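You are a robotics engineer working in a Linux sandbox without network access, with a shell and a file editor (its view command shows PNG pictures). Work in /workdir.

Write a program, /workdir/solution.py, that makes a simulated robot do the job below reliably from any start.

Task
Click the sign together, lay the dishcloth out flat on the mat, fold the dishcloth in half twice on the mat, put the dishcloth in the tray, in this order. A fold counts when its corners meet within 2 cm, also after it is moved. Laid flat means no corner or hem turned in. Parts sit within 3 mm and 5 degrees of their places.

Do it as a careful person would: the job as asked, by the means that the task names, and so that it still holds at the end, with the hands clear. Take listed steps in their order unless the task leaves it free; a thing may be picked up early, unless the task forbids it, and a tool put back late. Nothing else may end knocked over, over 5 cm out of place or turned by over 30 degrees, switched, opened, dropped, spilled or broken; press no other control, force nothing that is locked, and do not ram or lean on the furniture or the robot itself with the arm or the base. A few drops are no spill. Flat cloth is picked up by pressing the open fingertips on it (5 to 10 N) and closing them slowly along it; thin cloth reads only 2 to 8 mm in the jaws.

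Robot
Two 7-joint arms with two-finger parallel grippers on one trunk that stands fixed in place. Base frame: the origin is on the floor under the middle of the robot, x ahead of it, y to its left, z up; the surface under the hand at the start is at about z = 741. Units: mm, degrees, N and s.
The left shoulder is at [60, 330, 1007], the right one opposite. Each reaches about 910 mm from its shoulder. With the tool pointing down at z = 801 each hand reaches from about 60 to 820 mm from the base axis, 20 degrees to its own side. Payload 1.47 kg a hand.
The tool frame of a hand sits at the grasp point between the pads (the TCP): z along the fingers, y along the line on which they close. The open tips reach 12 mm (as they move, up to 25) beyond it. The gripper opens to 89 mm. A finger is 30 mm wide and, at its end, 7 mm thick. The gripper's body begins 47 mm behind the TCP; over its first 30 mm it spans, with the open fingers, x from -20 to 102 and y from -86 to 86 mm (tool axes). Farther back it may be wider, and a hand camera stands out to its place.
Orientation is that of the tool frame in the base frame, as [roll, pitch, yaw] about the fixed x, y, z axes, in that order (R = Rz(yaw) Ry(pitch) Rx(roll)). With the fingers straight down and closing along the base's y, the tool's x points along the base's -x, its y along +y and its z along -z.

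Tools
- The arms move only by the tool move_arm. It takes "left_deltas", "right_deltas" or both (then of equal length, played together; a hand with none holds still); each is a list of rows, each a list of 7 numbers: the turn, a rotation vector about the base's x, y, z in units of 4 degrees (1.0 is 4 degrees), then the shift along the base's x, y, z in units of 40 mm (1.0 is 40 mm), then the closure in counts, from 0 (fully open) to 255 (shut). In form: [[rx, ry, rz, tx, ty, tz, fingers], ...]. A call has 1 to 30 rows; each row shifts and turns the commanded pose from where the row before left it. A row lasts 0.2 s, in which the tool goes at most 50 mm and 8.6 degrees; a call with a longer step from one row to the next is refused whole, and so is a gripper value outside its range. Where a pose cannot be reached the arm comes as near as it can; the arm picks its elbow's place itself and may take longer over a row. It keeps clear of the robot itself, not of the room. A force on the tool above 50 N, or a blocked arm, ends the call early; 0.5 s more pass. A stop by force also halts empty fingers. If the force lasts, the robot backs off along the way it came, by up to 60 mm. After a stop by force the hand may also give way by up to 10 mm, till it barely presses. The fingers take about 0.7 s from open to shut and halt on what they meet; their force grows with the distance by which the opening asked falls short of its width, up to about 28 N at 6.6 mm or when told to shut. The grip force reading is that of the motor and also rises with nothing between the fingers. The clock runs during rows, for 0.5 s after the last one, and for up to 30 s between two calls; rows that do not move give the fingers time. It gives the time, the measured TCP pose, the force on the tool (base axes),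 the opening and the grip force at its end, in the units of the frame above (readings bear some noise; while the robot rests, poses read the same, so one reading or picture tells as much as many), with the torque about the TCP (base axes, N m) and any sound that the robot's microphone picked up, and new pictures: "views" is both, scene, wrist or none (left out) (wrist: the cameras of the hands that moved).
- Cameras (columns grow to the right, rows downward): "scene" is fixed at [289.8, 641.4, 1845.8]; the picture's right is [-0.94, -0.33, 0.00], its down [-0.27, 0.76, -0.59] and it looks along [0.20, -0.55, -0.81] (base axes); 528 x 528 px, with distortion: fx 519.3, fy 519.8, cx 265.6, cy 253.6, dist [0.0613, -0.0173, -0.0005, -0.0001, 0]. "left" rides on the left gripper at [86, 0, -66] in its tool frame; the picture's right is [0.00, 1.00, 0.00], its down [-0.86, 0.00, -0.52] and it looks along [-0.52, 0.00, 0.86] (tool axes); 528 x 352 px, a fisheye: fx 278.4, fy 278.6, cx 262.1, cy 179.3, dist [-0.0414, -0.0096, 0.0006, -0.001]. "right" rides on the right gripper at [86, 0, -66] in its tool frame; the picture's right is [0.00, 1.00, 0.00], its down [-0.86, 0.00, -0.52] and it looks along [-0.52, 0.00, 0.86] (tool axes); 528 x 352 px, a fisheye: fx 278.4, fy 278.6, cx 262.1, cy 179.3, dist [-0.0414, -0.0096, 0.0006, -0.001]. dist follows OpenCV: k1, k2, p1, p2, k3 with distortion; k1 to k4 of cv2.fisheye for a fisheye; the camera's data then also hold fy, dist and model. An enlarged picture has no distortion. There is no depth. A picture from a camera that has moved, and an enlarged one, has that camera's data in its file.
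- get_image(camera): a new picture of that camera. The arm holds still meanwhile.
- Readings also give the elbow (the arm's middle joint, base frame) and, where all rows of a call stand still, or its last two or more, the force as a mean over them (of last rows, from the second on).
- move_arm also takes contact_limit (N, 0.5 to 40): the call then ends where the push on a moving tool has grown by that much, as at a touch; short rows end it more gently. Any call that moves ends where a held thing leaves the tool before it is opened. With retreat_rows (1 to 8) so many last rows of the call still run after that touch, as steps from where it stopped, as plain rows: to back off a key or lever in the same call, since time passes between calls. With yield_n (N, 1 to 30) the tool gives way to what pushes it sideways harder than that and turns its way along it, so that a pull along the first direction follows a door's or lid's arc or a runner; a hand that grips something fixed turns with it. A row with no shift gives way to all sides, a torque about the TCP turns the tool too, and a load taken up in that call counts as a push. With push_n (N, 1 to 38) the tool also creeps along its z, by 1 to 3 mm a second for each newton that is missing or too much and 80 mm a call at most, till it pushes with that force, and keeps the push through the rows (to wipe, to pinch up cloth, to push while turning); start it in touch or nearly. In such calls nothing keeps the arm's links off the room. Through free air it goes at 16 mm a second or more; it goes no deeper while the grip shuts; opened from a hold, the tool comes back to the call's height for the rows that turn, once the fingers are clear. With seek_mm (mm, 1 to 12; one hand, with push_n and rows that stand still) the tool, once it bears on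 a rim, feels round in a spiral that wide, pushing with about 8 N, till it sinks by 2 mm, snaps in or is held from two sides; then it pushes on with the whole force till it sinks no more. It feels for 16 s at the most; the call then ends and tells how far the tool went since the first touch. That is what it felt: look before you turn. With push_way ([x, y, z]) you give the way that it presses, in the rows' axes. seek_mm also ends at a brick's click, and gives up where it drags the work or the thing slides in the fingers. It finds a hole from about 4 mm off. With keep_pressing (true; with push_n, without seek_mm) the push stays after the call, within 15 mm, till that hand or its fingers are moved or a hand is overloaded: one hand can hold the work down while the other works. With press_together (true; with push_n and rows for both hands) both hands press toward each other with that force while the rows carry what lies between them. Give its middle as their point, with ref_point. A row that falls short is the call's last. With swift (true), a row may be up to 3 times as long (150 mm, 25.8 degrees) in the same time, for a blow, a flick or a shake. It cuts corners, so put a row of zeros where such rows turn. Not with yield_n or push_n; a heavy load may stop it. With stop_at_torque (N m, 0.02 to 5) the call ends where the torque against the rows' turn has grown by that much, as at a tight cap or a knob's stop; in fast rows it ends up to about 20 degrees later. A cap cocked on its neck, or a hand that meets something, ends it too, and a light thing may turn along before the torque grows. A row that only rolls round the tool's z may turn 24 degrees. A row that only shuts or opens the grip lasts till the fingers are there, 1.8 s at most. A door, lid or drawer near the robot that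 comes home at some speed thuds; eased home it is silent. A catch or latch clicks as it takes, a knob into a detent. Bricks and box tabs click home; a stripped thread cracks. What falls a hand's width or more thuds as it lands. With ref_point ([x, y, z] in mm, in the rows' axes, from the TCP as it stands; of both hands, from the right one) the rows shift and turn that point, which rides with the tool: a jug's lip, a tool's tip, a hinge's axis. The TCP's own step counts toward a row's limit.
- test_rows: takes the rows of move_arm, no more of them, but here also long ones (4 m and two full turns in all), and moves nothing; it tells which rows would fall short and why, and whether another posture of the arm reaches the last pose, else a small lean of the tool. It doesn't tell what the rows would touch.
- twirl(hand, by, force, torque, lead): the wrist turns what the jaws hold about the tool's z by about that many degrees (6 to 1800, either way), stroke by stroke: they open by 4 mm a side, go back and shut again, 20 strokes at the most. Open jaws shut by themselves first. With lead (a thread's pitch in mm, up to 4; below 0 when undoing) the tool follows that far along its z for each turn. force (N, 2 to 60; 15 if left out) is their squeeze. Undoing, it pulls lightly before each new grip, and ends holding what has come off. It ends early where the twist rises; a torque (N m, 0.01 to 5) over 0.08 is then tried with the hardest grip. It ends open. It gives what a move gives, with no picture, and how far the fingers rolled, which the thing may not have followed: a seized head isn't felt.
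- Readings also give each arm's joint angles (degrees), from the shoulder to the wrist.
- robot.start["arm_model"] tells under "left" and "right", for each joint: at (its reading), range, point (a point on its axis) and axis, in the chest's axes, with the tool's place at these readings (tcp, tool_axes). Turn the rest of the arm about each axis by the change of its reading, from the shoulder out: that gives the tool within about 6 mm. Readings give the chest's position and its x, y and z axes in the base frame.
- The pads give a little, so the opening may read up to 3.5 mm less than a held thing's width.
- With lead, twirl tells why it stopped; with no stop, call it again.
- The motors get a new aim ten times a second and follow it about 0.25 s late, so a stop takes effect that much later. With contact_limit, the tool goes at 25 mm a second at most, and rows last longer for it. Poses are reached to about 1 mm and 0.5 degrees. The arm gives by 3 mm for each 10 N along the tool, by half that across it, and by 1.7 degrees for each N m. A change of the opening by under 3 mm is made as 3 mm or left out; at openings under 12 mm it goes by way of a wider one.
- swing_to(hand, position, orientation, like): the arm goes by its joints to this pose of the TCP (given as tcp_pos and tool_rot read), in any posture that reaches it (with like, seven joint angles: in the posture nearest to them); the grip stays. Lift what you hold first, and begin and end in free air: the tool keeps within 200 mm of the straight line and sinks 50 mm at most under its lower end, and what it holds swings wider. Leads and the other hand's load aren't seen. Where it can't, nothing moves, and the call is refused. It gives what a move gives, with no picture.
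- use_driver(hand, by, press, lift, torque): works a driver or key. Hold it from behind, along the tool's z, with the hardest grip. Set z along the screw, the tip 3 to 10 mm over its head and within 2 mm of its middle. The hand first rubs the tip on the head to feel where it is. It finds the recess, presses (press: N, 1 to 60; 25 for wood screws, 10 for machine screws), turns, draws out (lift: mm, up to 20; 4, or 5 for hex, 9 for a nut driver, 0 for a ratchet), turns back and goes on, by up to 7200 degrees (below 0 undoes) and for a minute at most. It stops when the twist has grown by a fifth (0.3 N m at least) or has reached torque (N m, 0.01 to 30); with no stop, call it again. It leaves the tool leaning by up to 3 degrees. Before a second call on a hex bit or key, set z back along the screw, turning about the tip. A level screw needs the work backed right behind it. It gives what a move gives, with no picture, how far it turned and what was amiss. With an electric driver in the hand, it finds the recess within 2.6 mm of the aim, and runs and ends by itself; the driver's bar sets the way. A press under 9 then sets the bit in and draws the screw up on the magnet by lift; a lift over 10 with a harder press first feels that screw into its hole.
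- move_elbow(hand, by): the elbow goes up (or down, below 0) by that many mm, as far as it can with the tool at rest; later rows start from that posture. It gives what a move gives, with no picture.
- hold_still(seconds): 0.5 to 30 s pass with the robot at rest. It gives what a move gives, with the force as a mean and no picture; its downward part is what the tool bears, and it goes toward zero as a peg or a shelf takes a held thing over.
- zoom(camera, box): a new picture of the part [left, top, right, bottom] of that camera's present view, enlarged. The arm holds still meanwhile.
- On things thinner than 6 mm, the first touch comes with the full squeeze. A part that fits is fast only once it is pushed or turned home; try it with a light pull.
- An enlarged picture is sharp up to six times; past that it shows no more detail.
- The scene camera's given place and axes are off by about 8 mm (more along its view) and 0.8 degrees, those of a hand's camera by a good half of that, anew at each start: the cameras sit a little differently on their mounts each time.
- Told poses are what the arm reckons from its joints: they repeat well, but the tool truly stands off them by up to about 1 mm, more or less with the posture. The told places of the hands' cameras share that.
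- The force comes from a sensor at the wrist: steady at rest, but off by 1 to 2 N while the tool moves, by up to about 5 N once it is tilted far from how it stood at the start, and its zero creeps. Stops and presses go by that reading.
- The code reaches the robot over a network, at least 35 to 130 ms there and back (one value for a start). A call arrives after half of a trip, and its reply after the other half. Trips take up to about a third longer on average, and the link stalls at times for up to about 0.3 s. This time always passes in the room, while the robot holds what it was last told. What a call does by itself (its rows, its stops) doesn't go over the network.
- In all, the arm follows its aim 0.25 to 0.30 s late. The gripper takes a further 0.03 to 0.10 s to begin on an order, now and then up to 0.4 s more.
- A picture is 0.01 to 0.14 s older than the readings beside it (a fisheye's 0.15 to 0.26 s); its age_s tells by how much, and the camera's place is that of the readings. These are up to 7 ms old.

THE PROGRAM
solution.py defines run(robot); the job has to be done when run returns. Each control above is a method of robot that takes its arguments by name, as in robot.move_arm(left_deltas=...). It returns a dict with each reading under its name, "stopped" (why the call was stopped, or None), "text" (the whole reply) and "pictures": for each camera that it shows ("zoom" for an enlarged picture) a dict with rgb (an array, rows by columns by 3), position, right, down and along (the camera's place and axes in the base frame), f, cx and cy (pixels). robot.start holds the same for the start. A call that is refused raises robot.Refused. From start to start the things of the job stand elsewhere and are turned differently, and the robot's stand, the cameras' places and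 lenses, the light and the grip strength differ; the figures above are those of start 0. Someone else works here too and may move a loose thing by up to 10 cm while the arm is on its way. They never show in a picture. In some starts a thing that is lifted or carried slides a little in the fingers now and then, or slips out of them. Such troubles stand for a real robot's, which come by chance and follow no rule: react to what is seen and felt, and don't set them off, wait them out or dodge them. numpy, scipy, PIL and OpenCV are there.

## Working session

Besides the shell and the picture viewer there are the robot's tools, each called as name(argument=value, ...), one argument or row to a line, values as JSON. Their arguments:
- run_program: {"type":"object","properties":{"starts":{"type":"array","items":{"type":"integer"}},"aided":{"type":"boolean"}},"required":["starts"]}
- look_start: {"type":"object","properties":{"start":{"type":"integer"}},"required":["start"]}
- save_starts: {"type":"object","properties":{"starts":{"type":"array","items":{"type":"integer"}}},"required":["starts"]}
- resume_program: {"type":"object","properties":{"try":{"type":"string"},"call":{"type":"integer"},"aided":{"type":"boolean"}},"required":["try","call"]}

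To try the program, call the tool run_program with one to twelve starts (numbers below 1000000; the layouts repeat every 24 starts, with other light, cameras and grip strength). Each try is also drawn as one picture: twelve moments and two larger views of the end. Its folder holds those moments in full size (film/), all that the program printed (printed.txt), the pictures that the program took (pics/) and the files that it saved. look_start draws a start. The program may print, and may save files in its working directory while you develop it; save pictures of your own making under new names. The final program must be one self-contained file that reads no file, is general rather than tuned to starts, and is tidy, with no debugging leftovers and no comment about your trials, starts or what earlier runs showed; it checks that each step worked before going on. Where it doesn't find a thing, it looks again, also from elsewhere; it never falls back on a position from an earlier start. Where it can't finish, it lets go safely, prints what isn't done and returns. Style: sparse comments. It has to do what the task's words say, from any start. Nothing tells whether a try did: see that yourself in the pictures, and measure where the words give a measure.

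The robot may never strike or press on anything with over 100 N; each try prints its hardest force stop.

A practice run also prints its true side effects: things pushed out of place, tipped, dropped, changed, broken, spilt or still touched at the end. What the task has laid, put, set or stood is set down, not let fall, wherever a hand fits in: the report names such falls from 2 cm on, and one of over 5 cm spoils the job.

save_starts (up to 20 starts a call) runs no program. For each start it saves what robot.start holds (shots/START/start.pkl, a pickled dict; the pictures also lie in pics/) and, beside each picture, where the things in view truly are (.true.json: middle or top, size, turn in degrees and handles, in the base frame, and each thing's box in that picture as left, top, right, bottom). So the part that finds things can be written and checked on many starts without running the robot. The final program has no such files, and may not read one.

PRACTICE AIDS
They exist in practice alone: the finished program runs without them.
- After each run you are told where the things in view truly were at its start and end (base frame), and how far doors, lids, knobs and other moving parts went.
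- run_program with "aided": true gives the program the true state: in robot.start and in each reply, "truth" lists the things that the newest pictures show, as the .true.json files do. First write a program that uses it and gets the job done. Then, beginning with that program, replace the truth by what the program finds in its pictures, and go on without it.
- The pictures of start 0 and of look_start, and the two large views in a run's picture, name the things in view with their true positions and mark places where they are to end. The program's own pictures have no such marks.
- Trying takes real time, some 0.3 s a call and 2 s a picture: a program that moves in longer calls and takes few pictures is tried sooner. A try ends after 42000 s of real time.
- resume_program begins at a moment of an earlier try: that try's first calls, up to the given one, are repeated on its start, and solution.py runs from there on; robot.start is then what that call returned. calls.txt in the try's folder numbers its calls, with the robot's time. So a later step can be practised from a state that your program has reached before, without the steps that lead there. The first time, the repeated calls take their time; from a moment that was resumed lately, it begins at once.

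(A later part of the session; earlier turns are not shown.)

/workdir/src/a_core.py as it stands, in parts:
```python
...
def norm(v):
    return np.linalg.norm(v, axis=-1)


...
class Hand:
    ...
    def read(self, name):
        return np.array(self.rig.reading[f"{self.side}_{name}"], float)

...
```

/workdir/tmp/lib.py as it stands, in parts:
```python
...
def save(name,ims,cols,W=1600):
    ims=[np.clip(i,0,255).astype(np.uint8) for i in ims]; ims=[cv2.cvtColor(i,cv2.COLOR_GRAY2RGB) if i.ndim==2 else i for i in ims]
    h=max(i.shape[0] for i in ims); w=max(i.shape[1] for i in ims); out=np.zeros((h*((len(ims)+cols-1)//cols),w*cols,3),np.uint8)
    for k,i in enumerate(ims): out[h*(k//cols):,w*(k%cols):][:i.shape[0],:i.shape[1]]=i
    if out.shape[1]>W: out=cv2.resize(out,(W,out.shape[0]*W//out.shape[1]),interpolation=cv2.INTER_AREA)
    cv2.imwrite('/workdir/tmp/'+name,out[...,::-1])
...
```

run_program(
  starts=[72,73,74,75,77,78,79,80,82],
  aided=true,
)

```text
start 72: the program ran to its end; ended at 246 s after 124 calls; force stops 0; side effects: none; picture: runs/118_start72/film.png
truly, at the start (base frame, mm): card frame middle [678.0, -317.0, 769.0], turned -164.0 degrees; offer card middle [693.0, 149.0, 778.0], turned -87.0 degrees; header clip middle [689.0, 272.0, 755.0], turned 82.0 degrees; sign post middle [685.0, -209.0, 749.0], turned 176.0 degrees; sign post middle [670.0, -111.0, 749.0], turned 98.0 degrees; dishcloth middle [458.0, 253.0, 739.0], its own corners [[316.0, 462.0, 741.0], [273.0, 199.0, 674.0], [592.0, 52.0, 742.0], [691.0, 315.0, 741.0]], 100% lying open; mat top [490.0, -100.0, 741.0], turned -90.0 degrees; show tray top [545.0, -543.0, 744.0], turned -80.0 degrees
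truly, at the end (base frame, mm): card frame middle [678.0, -317.0, 769.0], turned -164.0 degrees; offer card middle [693.0, 149.0, 778.0], turned -87.0 degrees; header clip middle [689.0, 272.0, 755.0], turned 82.0 degrees; sign post middle [685.0, -209.0, 749.0], turned 176.0 degrees; sign post middle [670.0, -111.0, 749.0], turned 98.0 degrees; dishcloth middle [478.0, -78.0, 745.0], its own corners [[385.0, -11.0, 742.0], [390.0, -3.0, 744.0], [390.0, 1.0, 746.0], [389.0, -9.0, 747.0]], 26% lying open; mat top [490.0, -100.0, 741.0], turned -90.0 degrees; show tray top [545.0, -543.0, 744.0], turned -80.0 degrees
CFG how='side',dp=18
#122 quarter m0.96 a1.02 yaw 106 [[-7,-6],[1,4],[-3,-5]] SPREAD 14
FAILED the hand cannot reach the cloth
#124 end [[-105,87,1],[-100,95,3],[-100,99,5],[-101,89,6]] spread 14

start 73: the program ran to its end; ended at 283 s after 143 calls; force stops 0; side effects: none; picture: runs/118_start73/film.png
truly, at the start (base frame, mm): card frame middle [697.0, -111.0, 769.0], turned 155.0 degrees; offer card middle [720.0, 269.0, 778.0], turned -76.0 degrees; header clip middle [720.0, 394.0, 755.0], turned -136.0 degrees; sign post middle [685.0, 221.0, 750.0], turned -93.0 degrees; sign post middle [765.0, 160.0, 749.0], turned -97.0 degrees; dishcloth middle [477.0, 346.0, 741.0], its own corners [[274.0, 496.0, 736.0], [271.0, 214.0, 738.0], [672.0, 204.0, 741.0], [676.0, 479.0, 741.0]], 100% lying open; mat top [490.0, 0.0, 741.0], turned -90.0 degrees; show tray top [533.0, -393.0, 744.0], turned -91.0 degrees; card block middle [718.0, 269.0, 750.0], turned -76.0 degrees; tray middle [533.0, -393.0, 771.0], turned -91.0 degrees; sign foot middle [715.0, 100.0, 752.0], turned -90.0 degrees
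truly, at the end (base frame, mm): card frame middle [697.0, -111.0, 769.0], turned 155.0 degrees; offer card middle [720.0, 269.0, 778.0], turned -76.0 degrees; header clip middle [720.0, 394.0, 755.0], turned -136.0 degrees; sign post middle [651.0, 216.0, 750.0], turned -88.0 degrees; sign post middle [765.0, 160.0, 749.0], turned -97.0 degrees; dishcloth middle [582.0, -315.0, 766.0], its own corners [[569.0, -168.0, 742.0], [576.0, -160.0, 744.0], [613.0, -463.0, 745.0], [628.0, -463.0, 753.0]], 33% lying open; mat top [490.0, 0.0, 741.0], turned -90.0 degrees; show tray top [533.0, -393.0, 744.0], turned -91.0 degrees; tray middle [533.0, -393.0, 771.0], turned -91.0 degrees
CFG how='side',dp=18,so=15,td=36
#110 quarter m0.98 a1.03 yaw 108 [[0,-7],[10,4],[1,-3]] SPREAD 16
#121 scoop 10.5 9.9
#124 lift [[0,2],[51,-54],[72,-56]] S100 [9.9]
#142 tray m0.55 a0.80 yaw 86 [[6,-8],[-58,-300],[-73,-299]] SPREAD 308

start 74: the program ran to its end; ended at 219 s after 105 calls; force stops 0; side effects: none; picture: runs/118_start74/film.png
truly, at the start (base frame, mm): card frame middle [746.0, -218.0, 768.0], turned 42.0 degrees; offer card middle [724.0, 163.0, 778.0], turned -62.0 degrees; header clip middle [749.0, 254.0, 755.0], turned -138.0 degrees; sign post middle [667.0, -189.0, 749.0], turned -68.0 degrees; dishcloth middle [449.0, 237.0, 739.0], its own corners [[273.0, 397.0, 711.0], [276.0, 119.0, 690.0], [634.0, 90.0, 742.0], [655.0, 361.0, 741.0]], 95% lying open; mat top [490.0, -100.0, 741.0], turned -90.0 degrees; show tray top [610.0, -449.0, 744.0], turned -94.0 degrees; card block middle [723.0, 162.0, 750.0], turned -62.0 degrees; sign foot middle [715.0, 0.0, 752.0], turned -90.0 degrees
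truly, at the end (base frame, mm): card frame middle [746.0, -218.0, 768.0], turned 42.0 degrees; offer card middle [724.0, 163.0, 778.0], turned -62.0 degrees; header clip middle [749.0, 254.0, 755.0], turned -138.0 degrees; sign post middle [615.0, 198.0, 749.0], turned 124.0 degrees; sign post middle [667.0, -189.0, 749.0], turned -68.0 degrees; dishcloth middle [481.0, -88.0, 747.0], its own corners [[376.0, -49.0, 743.0], [391.0, -15.0, 742.0], [391.0, -9.0, 743.0], [389.0, -30.0, 745.0]], 28% lying open; mat top [490.0, -100.0, 741.0], turned -90.0 degrees; show tray top [610.0, -449.0, 744.0], turned -94.0 degrees; sign foot middle [715.0, 0.0, 752.0], turned -90.0 degrees; tray middle [610.0, -449.0, 771.0], turned -94.0 degrees; card block middle [723.0, 162.0, 750.0], turned -62.0 degrees; leaflet middle [909.0, 0.0, 873.0], turned -90.0 degrees
CFG how='drag',dp=18
FAILED no clear way for the right arm
#105 end [[-116,51,2],[-101,85,1],[-101,91,2],[-103,70,4]] spread 43

start 75: the program ran to its end; ended at 298 s after 158 calls; force stops 0; side effects: none; picture: runs/118_start75/film.png
truly, at the start (base frame, mm): card frame middle [620.0, -316.0, 769.0], turned -156.0 degrees; offer card middle [679.0, 106.0, 778.0], turned -88.0 degrees; header clip middle [637.0, 122.0, 755.0], turned -90.0 degrees; sign post middle [657.0, -143.0, 749.0], turned 165.0 degrees; sign post middle [663.0, -226.0, 749.0], turned -94.0 degrees; dishcloth middle [408.0, 213.0, 740.0], its own corners [[218.0, 345.0, 702.0], [217.0, 64.0, 725.0], [614.0, 87.0, 741.0], [593.0, 368.0, 741.0]], 100% lying open; mat top [440.0, -150.0, 741.0], turned -90.0 degrees; show tray top [544.0, -545.0, 744.0], turned -101.0 degrees; card block middle [677.0, 106.0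, 750.0], turned -88.0 degrees; sign foot middle [665.0, -50.0, 752.0], turned -90.0 degrees; leaflet middle [838.0, -18.0, 873.0], turned -98.0 degrees
truly, at the end (base frame, mm): card frame middle [620.0, -316.0, 769.0], turned -156.0 degrees; offer card middle [679.0, 106.0, 778.0], turned -88.0 degrees; header clip middle [637.0, 122.0, 755.0], turned -90.0 degrees; sign post middle [657.0, -143.0, 749.0], turned 165.0 degrees; sign post middle [663.0, -226.0, 749.0], turned -94.0 degrees; dishcloth middle [496.0, -518.0, 752.0], its own corners [[414.0, -428.0, 758.0], [421.0, -420.0, 760.0], [420.0, -454.0, 772.0], [449.0, -458.0, 770.0]], 25% lying open; mat top [440.0, -150.0, 741.0], turned -90.0 degrees; show tray top [544.0, -545.0, 744.0], turned -101.0 degrees; tray middle [544.0, -545.0, 771.0], turned -101.0 degrees
CFG how='drag',dp=22
#128 quarter m0.97 a1.05 yaw 107 [[-12,-16],[8,7],[2,-2]] SPREAD 31
#137 scoop 7.6 5.9
#140 a 31.0
#142 b 28.0 5.9
#145 c 48.0
#157 tray m0.84 a0.90 yaw 96 [[-8,-7],[-5,-34],[24,-41]] SPREAD 48

start 77: the program ran to its end; ended at 287 s after 146 calls; force stops 0; side effects: none; picture: runs/118_start77/film.png
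truly, at the start (base frame, mm): card frame middle [683.0, -55.0, 768.0], turned -178.0 degrees; offer card middle [697.0, 162.0, 778.0], turned -103.0 degrees; header clip middle [634.0, 251.0, 755.0], turned 95.0 degrees; sign post middle [738.0, -223.0, 749.0], turned 125.0 degrees; sign post middle [677.0, -166.0, 749.0], turned -86.0 degrees; dishcloth middle [400.0, 307.0, 739.0], its own corners [[221.0, 406.0, 675.0], [227.0, 132.0, 738.0], [622.0, 213.0, 741.0], [561.0, 488.0, 741.0]], 100% lying open; mat top [440.0, -50.0, 741.0], turned -90.0 degrees; show tray top [524.0, -487.0, 744.0], turned -81.0 degrees; sign foot middle [665.0, 50.0, 752.0], turned -90.0 degrees; card block middle [696.0, 162.0, 750.0], turned -103.0 degrees; tray middle [524.0, -487.0, 771.0], turned -81.0 degrees
truly, at the end (base frame, mm): card frame middle [683.0, -55.0, 768.0], turned -178.0 degrees; offer card middle [697.0, 162.0, 778.0], turned -103.0 degrees; header clip middle [634.0, 251.0, 755.0], turned 95.0 degrees; sign post middle [738.0, -223.0, 749.0], turned 125.0 degrees; sign post middle [677.0, -166.0, 749.0], turned -86.0 degrees; dishcloth middle [564.0, -416.0, 767.0], its own corners [[599.0, -252.0, 742.0], [579.0, -261.0, 742.0], [610.0, -494.0, 745.0], [613.0, -576.0, 747.0]], 32% lying open; mat top [440.0, -50.0, 741.0], turned -90.0 degrees; show tray top [524.0, -487.0, 744.0], turned -81.0 degrees; tray middle [524.0, -487.0, 771.0], turned -81.0 degrees
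CFG how='side',dp=22
#119 quarter m0.96 a1.09 yaw 84 [[-39,-46],[-1,3],[-3,-5]] SPREAD 62
#127 scoop 3.1 3.1
#130 lift [[-38,-1],[47,-85],[31,-92]] S122 [3.1]
#145 tray m0.69 a0.88 yaw 94 [[-21,8],[-15,-235],[-12,-317]] SPREAD 324

start 78: the program ran to its end; ended at 281 s after 143 calls; force stops 0; side effects: none; picture: runs/118_start78/film.png
truly, at the start (base frame, mm): card frame middle [730.0, -184.0, 768.0], turned 11.0 degrees; offer card middle [705.0, 273.0, 778.0], turned -88.0 degrees; header clip middle [632.0, 271.0, 755.0], turned 58.0 degrees; sign post middle [732.0, 163.0, 749.0], turned -108.0 degrees; sign post middle [698.0, 32.0, 749.0], turned -12.0 degrees; dishcloth middle [421.0, 375.0, 740.0], its own corners [[241.0, 553.0, 741.0], [213.0, 275.0, 709.0], [593.0, 205.0, 742.0], [638.0, 483.0, 741.0]], 100% lying open; mat top [440.0, 50.0, 741.0], turned -90.0 degrees; show tray top [475.0, -394.0, 744.0], turned -90.0 degrees; tray middle [475.0, -394.0, 771.0], turned -90.0 degrees; sign foot middle [665.0, 150.0, 752.0], turned -90.0 degrees; card block middle [703.0, 273.0, 750.0], turned -88.0 degrees
truly, at the end (base frame, mm): card frame middle [730.0, -184.0, 768.0], turned 11.0 degrees; offer card middle [705.0, 273.0, 778.0], turned -88.0 degrees; header clip middle [632.0, 271.0, 755.0], turned 58.0 degrees; sign post middle [732.0, 163.0, 749.0], turned -108.0 degrees; sign post middle [698.0, 32.0, 749.0], turned -12.0 degrees; dishcloth middle [473.0, -381.0, 750.0], its own corners [[399.0, -284.0, 762.0], [404.0, -281.0, 766.0], [403.0, -344.0, 757.0], [416.0, -408.0, 753.0]], 26% lying open; mat top [440.0, 50.0, 741.0], turned -90.0 degrees; show tray top [475.0, -394.0, 744.0], turned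 -90.0 degrees; tray middle [475.0, -394.0, 771.0], turned -90.0 degrees
CFG how='drag',dp=18
#113 quarter m0.97 a1.03 yaw 107 [[1,-3],[10,5],[-1,-7]] SPREAD 17
#122 scoop 5.6 4.3
#125 a 16.0
#127 b 14.0 4.3
#130 c 128.0
#142 tray m0.94 a0.97 yaw 90 [[-5,-3],[-1,-63],[12,-127]] SPREAD 128

start 79: the program ran to its end; ended at 288 s after 155 calls; force stops 0; side effects: none; picture: runs/118_start79/film.png
truly, at the start (base frame, mm): card frame middle [712.0, -244.0, 768.0], turned 175.0 degrees; offer card middle [581.0, 219.0, 778.0], turned -60.0 degrees; header clip middle [592.0, 334.0, 755.0], turned -137.0 degrees; sign post middle [651.0, -147.0, 749.0], turned -98.0 degrees; sign post middle [597.0, -94.0, 749.0], turned 95.0 degrees; dishcloth middle [361.0, 337.0, 739.0], its own corners [[212.0, 542.0, 741.0], [173.0, 276.0, 679.0], [502.0, 141.0, 742.0], [592.0, 407.0, 741.0]], 100% lying open; mat top [390.0, -50.0, 741.0], turned -90.0 degrees; show tray top [499.0, -434.0, 744.0], turned -95.0 degrees; card block middle [579.0, 218.0, 750.0], turned -60.0 degrees; sign foot middle [615.0, 50.0, 752.0], turned -90.0 degrees; leaflet middle [812.0, 90.0, 873.0], turned -90.0 degrees
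truly, at the end (base frame, mm): card frame middle [712.0, -244.0, 768.0], turned 175.0 degrees; offer card middle [581.0, 219.0, 778.0], turned -60.0 degrees; header clip middle [585.0, 335.0, 755.0], turned -144.0 degrees; sign post middle [651.0, -147.0, 749.0], turned -98.0 degrees; sign post middle [597.0, -94.0, 749.0], turned 95.0 degrees; dishcloth middle [451.0, -407.0, 751.0], its own corners [[369.0, -333.0, 747.0], [384.0, -319.0, 759.0], [361.0, -328.0, 755.0], [360.0, -333.0, 756.0]], 26% lying open; mat top [390.0, -50.0, 741.0], turned -90.0 degrees; show tray top [499.0, -434.0, 744.0], turned -95.0 degrees; tray middle [499.0, -434.0, 771.0], turned -95.0 degrees
CFG how='drag',dp=26
#123 quarter m0.97 a1.03 yaw 92 [[-29,-33],[-24,-13],[-28,-17]] SPREAD 44
#134 scoop 6.3 3.9
#137 a 43.0
#139 b 29.0 3.9
#142 c 28.0
#154 tray m0.92 a0.97 yaw 102 [[-18,-11],[-24,-4],[-26,-9]] SPREAD 28

start 80: the program ran to its end; ended at 327 s after 175 calls; force stops 0; side effects: none; picture: runs/118_start80/film.png
truly, at the start (base frame, mm): card frame middle [684.0, -127.0, 768.0], turned -114.0 degrees; offer card middle [679.0, 257.0, 778.0], turned -88.0 degrees; header clip middle [702.0, 403.0, 755.0], turned 6.0 degrees; sign post middle [610.0, 261.0, 749.0], turned -27.0 degrees; sign post middle [803.0, -183.0, 749.0], turned 130.0 degrees; dishcloth middle [409.0, 314.0, 740.0], its own corners [[273.0, 526.0, 741.0], [222.0, 265.0, 677.0], [545.0, 121.0, 742.0], [633.0, 347.0, 741.0]], 97% lying open; mat top [440.0, 0.0, 741.0], turned -90.0 degrees; show tray top [522.0, -421.0, 744.0], turned -87.0 degrees; card block middle [677.0, 256.0, 750.0], turned -88.0 degrees; sign foot middle [665.0, 100.0, 752.0], turned -90.0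 degrees; tray middle [522.0, -421.0, 771.0], turned -87.0 degrees
truly, at the end (base frame, mm): card frame middle [684.0, -127.0, 768.0], turned -114.0 degrees; offer card middle [679.0, 257.0, 778.0], turned -88.0 degrees; header clip middle [702.0, 403.0, 755.0], turned 6.0 degrees; sign post middle [610.0, 261.0, 749.0], turned -27.0 degrees; sign post middle [803.0, -183.0, 749.0], turned 130.0 degrees; dishcloth middle [476.0, -413.0, 750.0], its own corners [[395.0, -318.0, 763.0], [403.0, -317.0, 767.0], [405.0, -379.0, 751.0], [420.0, -444.0, 753.0]], 25% lying open; mat top [440.0, 0.0, 741.0], turned -90.0 degrees; show tray top [522.0, -421.0, 744.0], turned -87.0 degrees; tray middle [522.0, -421.0, 771.0], turned -87.0 degrees
CFG how='drag',dp=22
#143 quarter m0.94 a0.99 yaw 90 [[6,-7],[6,4],[-7,-7]] SPREAD 17
#154 scoop 7.6 4.0
#157 a 16.0
#159 b 15.0 4.0
#162 c 129.0
#174 tray m0.90 a0.95 yaw 94 [[-8,0],[-2,-62],[8,-128]] SPREAD 129

start 82: the program ran to its end; ended at 298 s after 150 calls; force stops 0; side effects: none; picture: runs/118_start82/film.png
truly, at the start (base frame, mm): card frame middle [700.0, -240.0, 768.0], turned -79.0 degrees; offer card middle [743.0, 162.0, 778.0], turned -100.0 degrees; header clip middle [721.0, 269.0, 755.0], turned -3.0 degrees; sign post middle [676.0, -98.0, 750.0], turned -20.0 degrees; sign post middle [767.0, -70.0, 749.0], turned 109.0 degrees; dishcloth middle [461.0, 312.0, 740.0], its own corners [[267.0, 431.0, 698.0], [274.0, 153.0, 736.0], [673.0, 198.0, 741.0], [637.0, 477.0, 741.0]], 100% lying open; mat top [490.0, -50.0, 741.0], turned -90.0 degrees; show tray top [592.0, -472.0, 744.0], turned -91.0 degrees; sign foot middle [715.0, 50.0, 752.0], turned -90.0 degrees
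truly, at the end (base frame, mm): card frame middle [700.0, -240.0, 768.0], turned -79.0 degrees; offer card middle [743.0, 162.0, 778.0], turned -100.0 degrees; header clip middle [721.0, 269.0, 755.0], turned -3.0 degrees; sign post middle [676.0, -98.0, 750.0], turned -10.0 degrees; sign post middle [767.0, -70.0, 749.0], turned 109.0 degrees; dishcloth middle [632.0, -398.0, 762.0], its own corners [[639.0, -309.0, 741.0], [636.0, -317.0, 743.0], [661.0, -574.0, 745.0], [663.0, -576.0, 749.0]], 37% lying open; mat top [490.0, -50.0, 741.0], turned -90.0 degrees; show tray top [592.0, -472.0, 744.0], turned -91.0 degrees; tray middle [592.0, -472.0, 771.0], turned -91.0 degrees
CFG how='side',dp=26,td=36
#121 quarter m0.96 a1.05 yaw 104 [[5,-5],[31,5],[16,-3]] SPREAD 31
#131 scoop 8.1 3.9
#134 lift [[3,2],[83,-79],[42,-80]] S121 [3.9]
#149 tray m0.83 a0.96 yaw 82 [[-2,8],[-61,-251],[-63,-253]] SPREAD 268
```

```bash
cd /workdir; cat pk.sh; rm -f tmp/a.png; ./pk.sh 6 1900 ":" "*_zoom.png" runs/118_start78 runs/118_start80 runs/118_start75 runs/118_start79; ls runs/118_start78/pics | tail; grep -h "strip\|pinch\|way" runs/118_start*/log.txt | cut -c1-150
```

```text
#!/bin/bash
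# pk.sh cols glob... : last matching picture(s) of each run
cd /workdir; rm -f tmp/a.png; python3 - "$@" <<'P'
import sys,glob,cv2,numpy as np
exec(open('tmp/lib.py').read().split('def save')[1].split('def closeups')[0].join(['def save','']))
cols,W,sl,pat=int(sys.argv[1]),int(sys.argv[2]),sys.argv[3],sys.argv[4]; ims=[]
for d in sys.argv[5:]:
    for f in eval('sorted(glob.glob(d+"/pics/"+pat))[%s]'%sl):
        im=np.uint8(255*(cv2.imread(f)[...,::-1]/255)**.8).copy(); cv2.putText(im,d.split('start')[-1]+' '+f.split('/')[-1][:-4],(5,22),0,.7,(255,0,255),2); ims.append(im)
save('a.png',ims,cols,W)
P
157_scene.json
157_scene.png
165_right.json
165_right.png
169_right.json
169_right.png
170_scene.json
170_scene.png
171_zoom.json
171_zoom.png
#40 pinch [2.4, 2.4]
#59 strip [[-67,-206,2],[-66,-201,1],[-59,194,1],[-62,196,3]]
#59 strip m0.95 a0.99 yaw 90 top-bottom [-5,1] [2,3]
#80 strip [[-59,-186,3],[-63,-190,1],[-65,204,1],[-68,205,3]]
#80 strip m0.86 a0.93 yaw 90 top-bottom [4,-4] [1,3]
#80 way 15 60 -1 1 grips ['[-63,7,0]', '[57,7,0]']
#92 pinch [4.1, 6.1]
#38 pinch [2.5, 2.5]
#56 strip [[-68,-198,2],[-68,-192,1],[-56,204,1],[-59,202,2]]
#56 strip m0.95 a1.00 yaw 89 top-bottom [-6,0] [-2,3]
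#75 strip [[-61,-187,3],[-66,-187,1],[-60,206,1],[-63,206,3]]
#75 strip m0.89 a0.94 yaw 90 top-bottom [0,-5] [0,3]
#75 way 15 100 -1 1 grips ['[-61,10,0]', '[61,10,0]']
#82 pinch [3.7, 7.8]
#42 pinch [2.3, 2.3]
#61 strip [[-61,-193,2],[-62,-189,1],[-63,209,1],[-67,210,3]]
#61 strip m0.94 a0.99 yaw 90 top-bottom [-4,-1] [1,4]
#84 strip [[-55,-196,1],[-59,-189,1],[-66,198,1],[-71,196,2]]
#84 strip m0.87 a0.93 yaw 92 top-bottom [-7,-4] [-2,5]
#84 way 15 60 -1 1 grips ['[-59,0,0]', '[63,6,0]']
#96 pinch [6.9, 3.2]
#43 pinch [2.3, 2.3]
#62 strip [[-65,-188,2],[-65,-184,1],[-55,213,1],[-59,214,3]]
#62 strip m0.94 a0.98 yaw 90 top-bottom [-4,0] [1,4]
#86 strip [[-59,-170,3],[-63,-173,1],[-59,221,1],[-63,221,3]]
#86 strip m0.87 a0.93 yaw 90 top-bottom [3,-4] [0,4]
#86 way 15 25 -1 1 grips ['[-63,25,0]', '[59,25,0]']
#98 pinch [5.6, 5.9]
#129 way 14.1 [-0.03  0.21 -0.98]
#40 pinch [2.4, 2.4]
#59 strip [[-64,-207,2],[-64,-202,1],[-58,195,1],[-61,196,3]]
#59 strip m0.96 a1.00 yaw 90 top-bottom [-5,0] [1,3]
#80 strip [[-59,-178,3],[-63,-184,1],[-63,211,1],[-69,210,2]]
#80 strip m0.87 a0.94 yaw 90 top-bottom [6,-4] [-1,6]
#80 way 0 130 -1 0 grips ['[-66,12,0]', '[57,12,0]']
#89 pinch [4.8, 6.5]
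#40 pinch [2.8, 2.4]
#59 strip [[-67,-206,2],[-68,-202,1],[-59,197,1],[-62,197,3]]
#59 strip m0.96 a0.99 yaw 90 top-bottom [-4,-1] [0,3]
#79 strip [[-61,-199,3],[-65,-200,1],[-63,194,1],[-67,194,2]]
#79 strip m0.88 a0.94 yaw 90 top-bottom [1,-4] [0,4]
#79 way 15 155 -1 1 grips ['[-62,-2,0]', '[59,-2,0]']
#85 pinch [7.1, 4.3]
#114 way 12.9 [ 0.    0.21 -0.98]
#42 pinch [2.4, 2.4]
#61 strip [[-63,-198,2],[-62,-194,1],[-61,196,1],[-65,203,3]]
#61 strip m0.95 a0.99 yaw 90 top-bottom [-4,1] [7,4]
#84 strip [[-56,-180,3],[-60,-188,1],[-65,207,1],[-68,208,3]]
#84 strip m0.89 a0.95 yaw 92 top-bottom [8,-4] [1,3]
#84 way 0 100 -1 0 grips ['[-64,10,0]', '[61,14,0]']
#93 pinch [3.3, 3.9]
#124 way 12.0 [-0.05  0.2  -0.98]
#64 pinch [2.4, 2.4]
#82 strip [[-64,-208,2],[-63,-202,1],[-62,192,1],[-65,194,3]]
#82 strip m0.96 a1.00 yaw 90 top-bottom [-6,1] [2,3]
#104 strip [[-57,-182,3],[-61,-187,1],[-69,209,1],[-79,205,2]]
#104 strip m0.88 a0.94 yaw 92 top-bottom [5,-4] [-4,10]
#104 way 0 155 -1 0 grips ['[-66,9,0]', '[57,15,0]']
#113 pinch [6.4, 7.2]
#144 way 12.9 [-0.02  0.21 -0.98]
#39 pinch [2.4, 2.4]
#57 strip [[-67,-205,2],[-65,-200,1],[-57,195,1],[-63,198,3]]
#57 strip m0.96 a0.99 yaw 90 top-bottom [-5,2] [3,6]
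#77 strip [[-58,-187,3],[-62,-194,1],[-62,198,1],[-66,198,3]]
#77 strip m0.88 a0.94 yaw 90 top-bottom [7,-4] [0,4]
#77 way 15 100 -1 1 grips ['[-59,4,0]', '[62,4,0]']
#89 pinch [3.9, 6.9]
```

View /workdir/tmp/a.png

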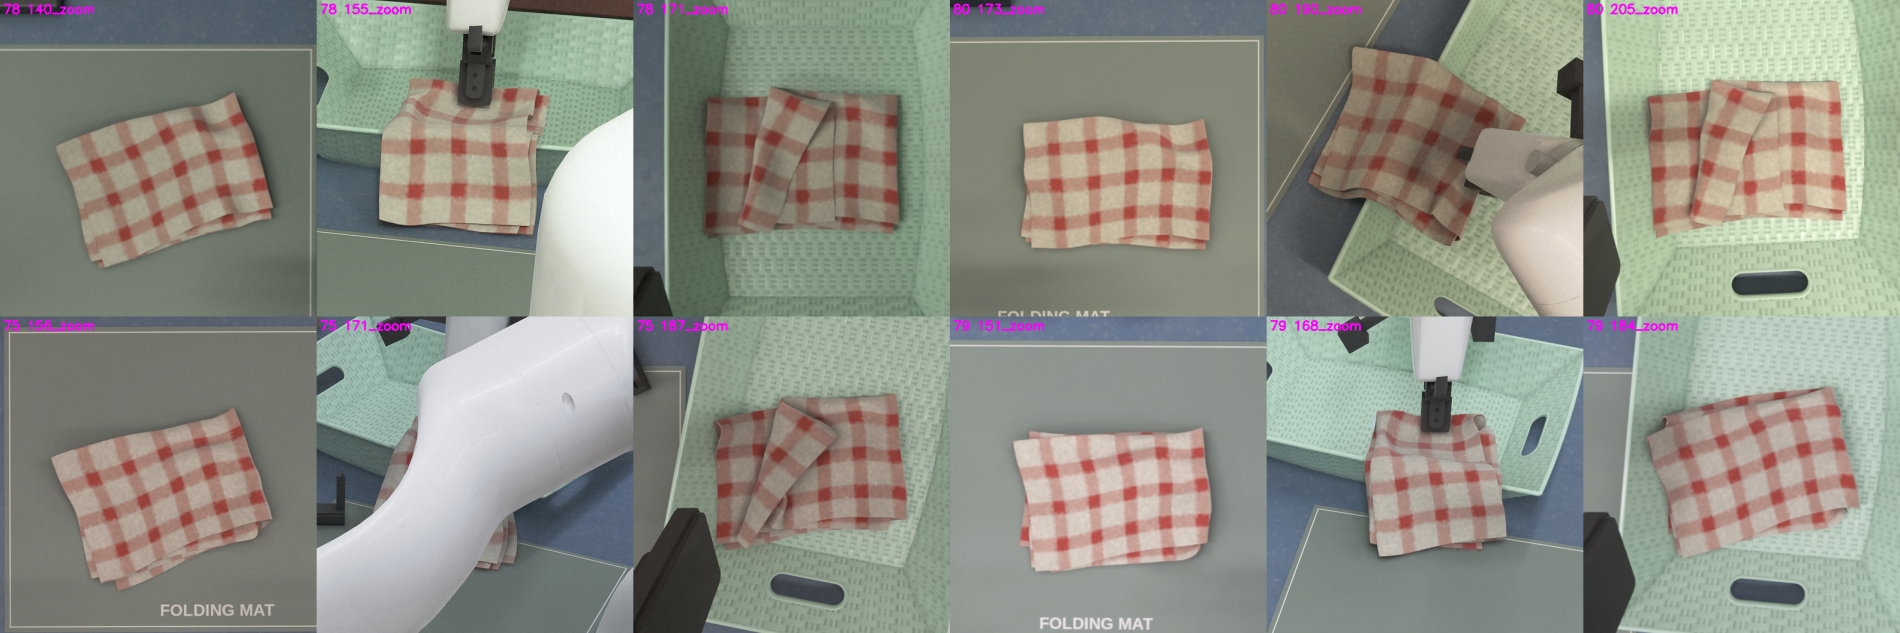

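```bash
cd /workdir; cat tmp/rect.py; cat src/b_view.py | head -82; ls runs/118_start77/pics | grep png | tr '\n' ' '
```

```text
exec(open('/workdir/tmp/lib.py').read())
def topview(f,c,w,h,s=2.0,z=744):
    j=json.load(open(f[:-3]+'json')); im=cv2.imread(f)[...,::-1]
    yy,xx=np.meshgrid(c[1]+w/2-np.arange(int(w*s))/s,c[0]+h/2-np.arange(int(h*s))/s)
    Q=(np.dstack([xx,yy,np.full_like(xx,z)])-j['position'])@np.array([j[k] for k in ('right','down','along')]).T
    u=Q[...,:2]/Q[...,2:]*[j['f'],j.get('fy',j['f'])]+[j['cx'],j['cy']]
    o=cv2.remap(im,np.float32(u[...,0]),np.float32(u[...,1]),cv2.INTER_CUBIC).copy()
    return o
def aim(f,z=744):
    j=json.load(open(f[:-3]+'json')); im=cv2.imread(f); H,W=im.shape[:2]
    d=np.array(j['along'])+np.array(j['right'])*(W/2-j['cx'])/j['f']+np.array(j['down'])*(H/2-j['cy'])/j['f']
    return np.array(j['position'])+d*(z-j['position'][2])/d[2]
def grid(o,s):
    o=o.copy(); o[::int(50*s),:]=o[::int(50*s),:]//2+[0,60,120]; o[:,::int(50*s)]=o[:,::int(50*s)]//2+[0,60,120]; return o
# ---------------------------------------------------------------- cameras

class View:
    """A hand camera's picture; the mount is a turn and a shift that correct the told camera, in tool axes."""

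    def __init__(self, picture, p, R, width, mount=np.zeros(6)):
        self.picture, self.p, self.R, self.width = picture, p, R, float(width)
        self.rgb = picture["rgb"].astype(np.float32)
        self.size = np.array(self.rgb.shape[1::-1])
        self.focal = np.array([picture["f"], picture.get("fy", picture["f"])])
        self.middle = np.array([picture["cx"], picture["cy"]])
        self.fisheye = picture["dist"] if picture.get("model") == "fisheye" else None
        self.mounted(mount)

    def mounted(self, mount):
        self.mount = mount
        twist = Rotation.from_rotvec(self.R @ mount[3:], degrees=True).as_matrix()
        self.origin = self.picture["position"] + self.R @ mount[:3]
        self.axes = np.array([self.picture[k] for k in ("right", "down", "along")]) @ twist.T
        return self

    def project(self, points):
        q = (points - self.origin) @ self.axes.T
        if self.fisheye is None:
            return q[..., :2] / np.maximum(q[..., 2:], 1) * self.focal + self.middle
        r = norm(q[..., :2])[..., None] + 1e-9
        angle = np.minimum(np.arctan2(r, q[..., 2:]), 1.4)
        return q[..., :2] / r * angle * np.polyval([*self.fisheye[::-1], 1], angle ** 2) * self.focal + self.middle

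    def rays(self, pixels):
        q = (np.asarray(pixels, float) - self.middle) / self.focal
        if self.fisheye is None:
            return unit(np.concatenate([q, np.ones_like(q[..., :1])], -1)) @ self.axes
        angle = r = norm(q)[..., None] + 1e-9
        for _ in range(6):
            angle = r / np.polyval([*self.fisheye[::-1], 1], angle ** 2)
        return np.concatenate([q / r * np.sin(angle), np.cos(angle)], -1) @ self.axes

    def onto(self, pixels, z):
        rays = self.rays(pixels)
        return self.origin + rays * (z - self.origin[2]) / np.minimum(rays[..., 2:], -1e-3)


class Eye:
    def __init__(self, hand):
        self.hand, self.mount, self.calibrated = hand, np.zeros(6), False
        start = hand.rig.robot.start
        first = start["pictures"].get(hand.side) or hand.rig.call("get_image", camera=hand.side)["pictures"][hand.side]
        self.lens = View(first, hand.p, hand.R, hand.width)
        self.place = hand.R.T @ (first["position"] - hand.p)
        self.axis = hand.R.T @ first["along"]

    def view(self, picture):
        return View(picture, self.hand.p, self.hand.R, self.hand.width, self.mount)

    def wide(self):
        self.hand.rig.settle()
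        return self.view(self.hand.rig.call("get_image", camera=self.hand.side)["pictures"][self.hand.side])

    def zoom(self, point, size):
        """An enlarged picture about this many millimetres across."""
        hand, lens = self.hand, self.lens.mounted(self.mount)
        hand.rig.settle()
        point = lens.p + lens.R @ hand.R.T @ (point - hand.p)
        half = np.clip(np.arctan(size / 2 / norm(point - lens.origin)) * lens.focal[0], 30, lens.size[1] / 2 - 1)
        middle = np.clip(lens.project(point), half, lens.size - half)
        box = [int(v) for v in (*(middle - half), *(middle + half))]
        return self.view(hand.rig.call("zoom", camera=hand.side, box=box)["pictures"]["zoom"])

    def pose(self, point, R, distance, pitch=0.0):
        """Where the TCP has to be to see the point at this distance, so many degrees above the picture's middle."""
        return point - R @ (turn(Y, pitch) @ self.axis * distance + self.place)

    def vantages(self, point, azimuths, tilts, distances, pitch=12.0, alone=False):
        """Reachable, clear poses (p, R, q, strain) from which the point is seen."""
        hand = self.hand
        poses = [(self.pose(point, tool(azimuth, tilt), distance, pitch), tool(azimuth, tilt))
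                 for azimuth in azimuths for tilt in tilts for distance in distances]
        q, strain = hand.chain.postures(*map(np.array, zip(*poses)))
        clear = hand.room(q, 89, alone=alone) > 12
        return [(*pose, q[i], strain[i]) for i, pose in enumerate(poses) if clear[i] and strain[i] < 9]
000_left.png 000_right.png 000_scene.png 006_left.png 013_right.png 014_scene.png 032_left.png 040_right.png 041_scene.png 053_scene.png 066_left.png 073_right.png 074_scene.png 091_left.png 098_right.png 099_scene.png 113_scene.png 128_right.png 131_right.png 138_left.png 144_right.png 145_scene.png 146_zoom.png 155_scene.png 157_scene.png 158_zoom.png 169_right.png 172_right.png 173_scene.png 174_zoom.png 
```

```bash
cd /workdir; cat > tmp/fish.py <<'E'
exec(open('/workdir/tmp/lib.py').read())
def fishtop(f,c,w,h,s=2.0,z=744):
    j=json.load(open(f[:-3]+'json')); im=cv2.imread(f)[...,::-1]
    yy,xx=np.meshgrid(c[1]+w/2-np.arange(int(w*s))/s,c[0]+h/2-np.arange(int(h*s))/s)
    Q=(np.dstack([xx,yy,np.full_like(xx,z)])-j['position'])@np.array([j[k] for k in ('right','down','along')]).T
    if j.get('model')=='fisheye':
        r=np.linalg.norm(Q[...,:2],axis=-1,keepdims=True)+1e-9; a=np.arctan2(r,Q[...,2:]); q=Q[...,:2]/r*a*np.polyval([*j['dist'][::-1],1],a*a)
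    else: q=Q[...,:2]/Q[...,2:]
    u=q*[j['f'],j.get('fy',j['f'])]+[j['cx'],j['cy']]
    return cv2.remap(im,np.float32(u[...,0]),np.float32(u[...,1]),cv2.INTER_CUBIC).copy()
E
cat > tmp/t.py <<'E'
exec(open('/workdir/tmp/fish.py').read())
ims=[]
for s,M in ((77,(440,-50)),(78,(440,50)),(79,(390,-50)),(75,(440,-150))):
    L=sorted(glob.glob('/workdir/runs/118_start%d/pics/*_left.png'%s))
    for f in L[-3:-1]:
        o=fishtop(f,M,460,190,2); o=np.uint8(255*(o/255)**.8).copy(); cv2.putText(o,'%d %s'%(s,f[-12:]),(5,22),0,.7,(255,0,255),2); ims.append(o)
save('a.png',ims,2,1800)
E
rm -f tmp/a.png; python3 tmp/t.py
```

```text
(no output)
```

View /workdir/tmp/a.png

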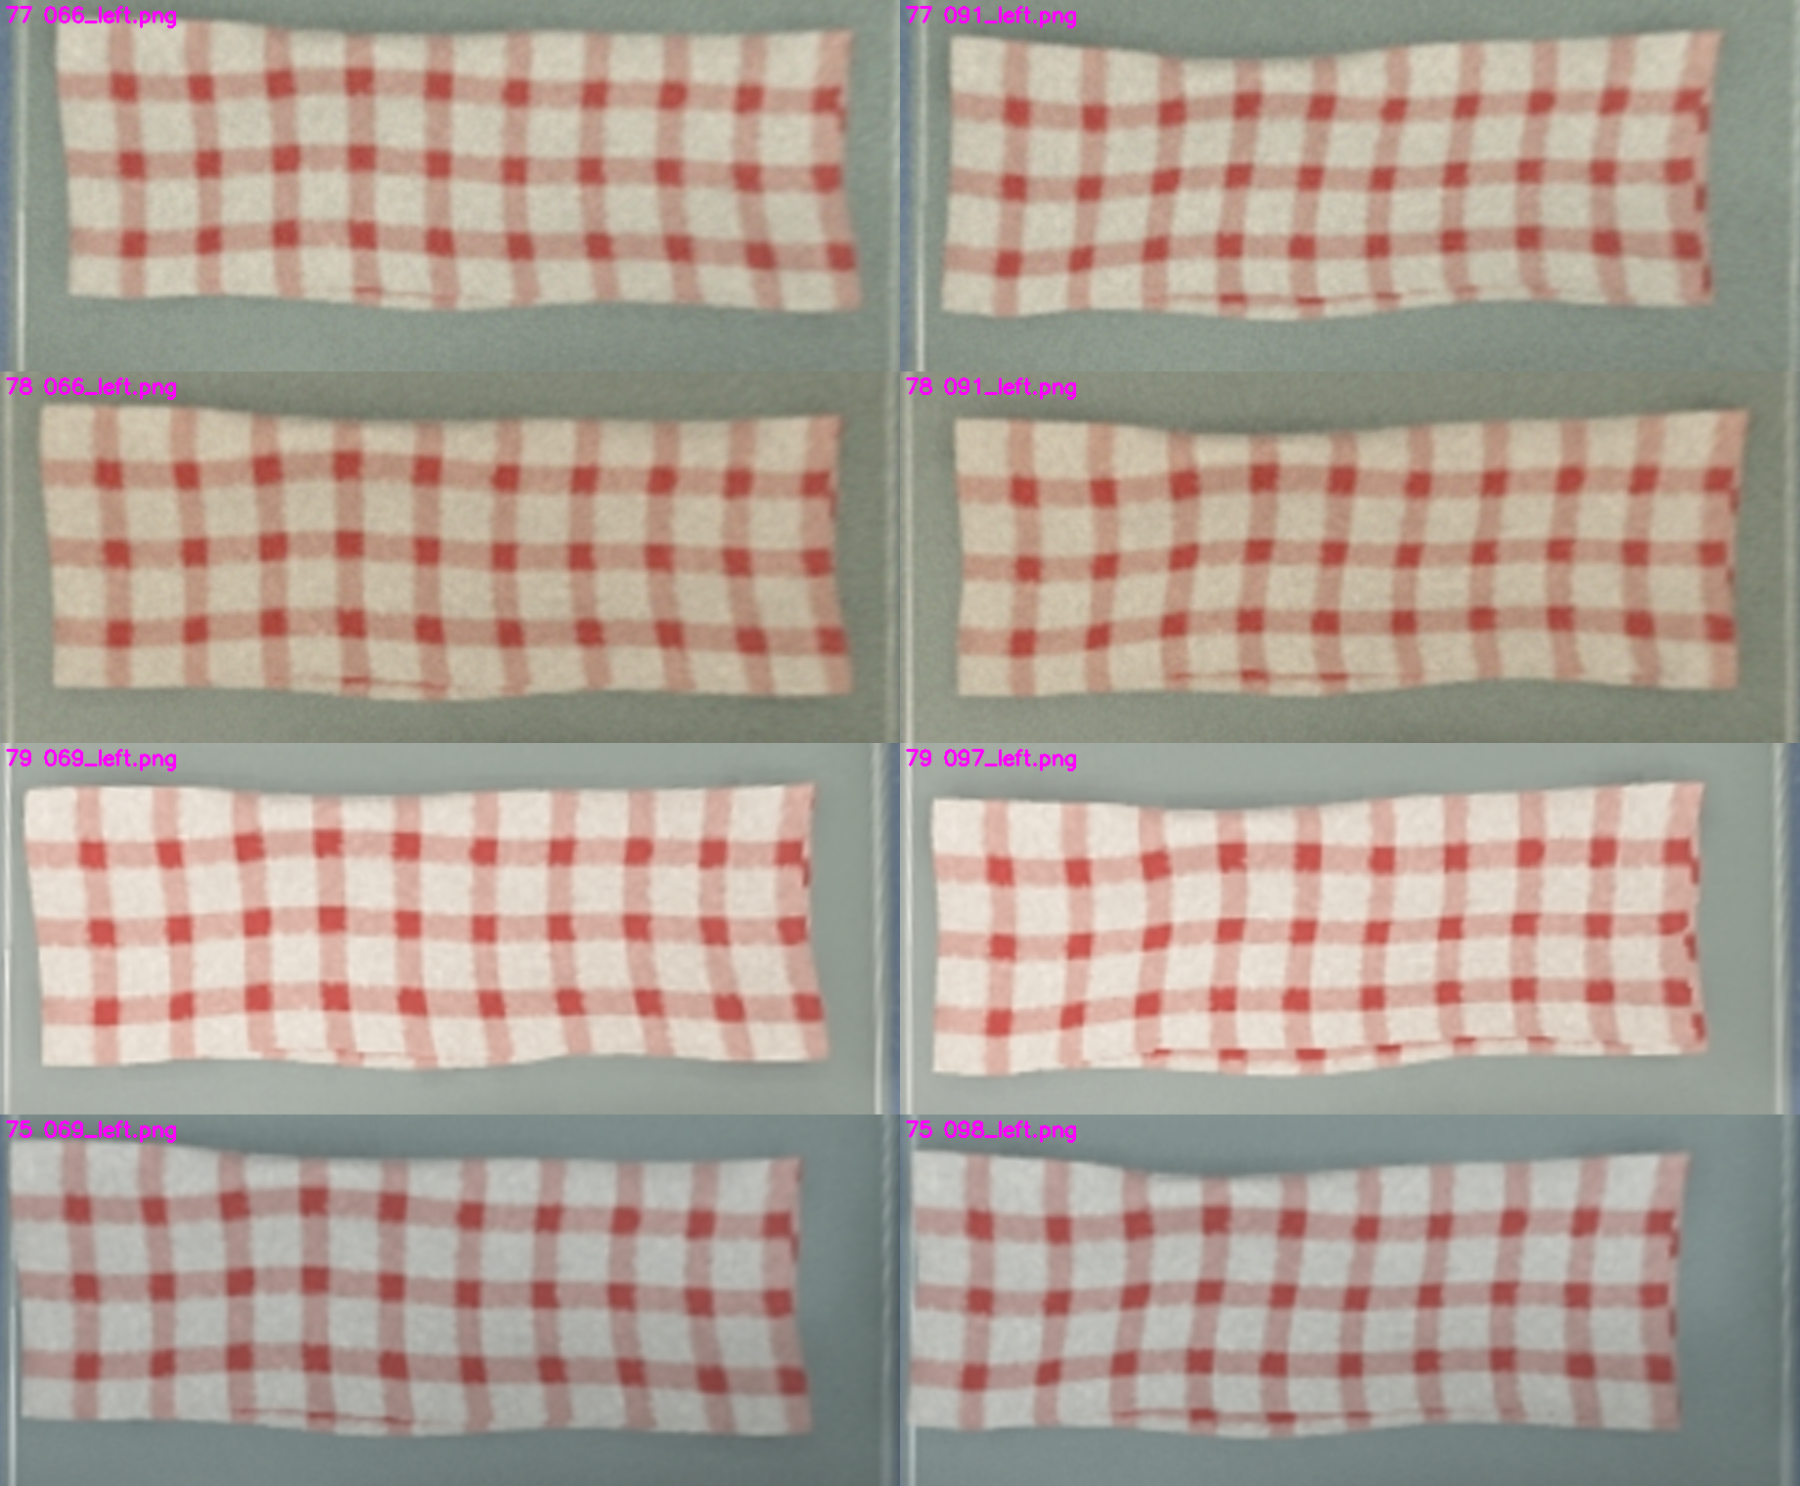

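```bash
cd /workdir; for r in runs/118_start* runs/117_start* runs/116_start* runs/115_start*; do echo -n "${r#runs/} "; grep -h "pinch\| up \|quarter m" $r/log.txt | tail -n +3 | head -3 | cut -d' ' -f2- | sed 's/quarter m[^[]*//' | tr '\n' '|'; echo; done
```

```text
118_start72 pinch [4.1, 6.1]|up [[2,-4],[6,2],[7,-10]] S14 [4.1, 6.1]|[[-7,-6],[1,4],[-3,-5]] SPREAD 14|
118_start73 pinch [3.7, 7.8]|up [[10,0],[14,2],[5,-11]] S16 [3.7, 4.7]|[[0,-7],[10,4],[1,-3]] SPREAD 16|
118_start74 pinch [6.9, 3.2]|up [[3,-6],[9,3],[2,-21]] S25 [3.2, 3.2]|
118_start75 pinch [5.6, 5.9]|up [[-4,-6],[31,-1],[17,-6]] S38 [5.3, 4.0]|[[-12,-16],[8,7],[2,-2]] SPREAD 31|
118_start77 pinch [4.8, 6.5]|up [[-19,-23],[5,2],[2,-11]] S35 [4.8, 3.7]|[[-39,-46],[-1,3],[-3,-5]] SPREAD 62|
118_start78 pinch [7.1, 4.3]|up [[8,1],[13,3],[0,-14]] S21 [3.6, 4.3]|[[1,-3],[10,5],[-1,-7]] SPREAD 17|
118_start79 pinch [3.3, 3.9]|up [[-5,-18],[-20,-20],[-29,-32]] S46 [3.3, 3.9]|[[-29,-33],[-24,-13],[-28,-17]] SPREAD 44|
118_start80 pinch [6.4, 7.2]|up [[9,-2],[8,2],[-4,-14]] S20 [6.4, 4.0]|[[6,-7],[6,4],[-7,-7]] SPREAD 17|
118_start82 pinch [3.9, 6.9]|up [[7,-1],[31,-1],[16,-10]] S32 [3.9, 4.5]|[[5,-5],[31,5],[16,-3]] SPREAD 31|
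117_start73 pinch [2.5, 4.0]|up [[2,1],[11,1],[5,-13]] S16 [1.9, 4.0]|[[-3,-1],[6,7],[-3,-4]] SPREAD 14|
117_start74 pinch [5.3, 6.0]|up [[-2,-1],[23,1],[10,-11]] S27 [5.3, 6.0]|[[-9,-7],[21,5],[8,-3]] SPREAD 33|
117_start77 pinch [4.1, 8.8]|up [[-3,1],[-9,1],[-13,-12]] S25 [4.1, 6.1]|[[-7,-5],[-12,5],[-14,-3]] SPREAD 14|
117_start78 pinch [4.3, 8.4]|up [[-5,-4],[25,0],[5,-16]] S31 [4.3, 3.6]|[[-11,-10],[19,5],[2,-9]] SPREAD 34|
117_start80 pinch [4.0, 4.8]|up [[-2,1],[24,1],[12,-11]] S28 [4.0, 4.4]|[[-7,-6],[23,7],[14,-1]] SPREAD 33|
117_start82 pinch [7.2, 3.9]|up [[0,1],[25,1],[13,-9]] S26 [3.9, 3.9]|[[-8,-7],[19,6],[6,-2]] SPREAD 30|
116_start73 pinch [4.3, 3.1]|up [[-5,-4],[19,1],[5,-12]] S30 [4.3, 3.1]|[[-9,-8],[13,8],[3,0]] SPREAD 27|
116_start74 pinch [8.7, 3.2]|up [[-6,-10],[43,-4],[21,-18]] S59 [3.7, 2.8]|
116_start77 pinch [4.8, 5.4]|up [[-8,-1],[24,4],[13,-6]] S35 [3.1, 5.4]|[[-12,-6],[18,10],[9,4]] SPREAD 33|
116_start78 pinch [8.4, 4.3]|up [[8,0],[10,3],[-6,-16]] S25 [3.6, 4.3]|[[2,-4],[8,5],[-8,-9]] SPREAD 22|
116_start79 pinch [2.4, 8.1]|up [[-99,-25],[-39,-1],[-109,-24]] S179 [2.4, 2.4]|[[-163,37],[-50,144],[-172,45]] SPREAD 177|
116_start80 pinch [4.8, 3.2]|up [[-8,-3],[19,1],[10,-11]] S31 [5.2, 3.2]|[[-8,-5],[14,5],[8,-2]] SPREAD 24|
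116_start82 pinch [7.2, 5.7]|up [[-8,1],[26,6],[9,-7]] S37 [3.9, 3.3]|[[-9,-3],[27,9],[12,1]] SPREAD 38|
115_start72 pinch [6.8, 6.1]|up [[-15,-6],[17,1],[0,-13]] S40 [3.7, 2.7]|[[-15,-7],[14,3],[3,-8]] SPREAD 30|
115_start73 pinch [7.1, 3.1]|up [[-8,-3],[17,0],[8,-10]] S29 [6.5, 3.1]|[[-7,-5],[13,2],[8,-8]] SPREAD 22|
115_start74 
115_start75 
115_start77 
115_start78 pinch [6.9, 3.2]|up [[-10,-4],[21,2],[8,-10]] S37 [4.1, 3.2]|[[-9,-7],[21,8],[9,-1]] SPREAD 34|
115_start80 pinch [6.8, 6.4]|up [[-7,-3],[23,1],[7,-13]] S31 [6.8, 6.4]|[[-9,-5],[19,5],[6,-6]] SPREAD 30|
115_start82 
```

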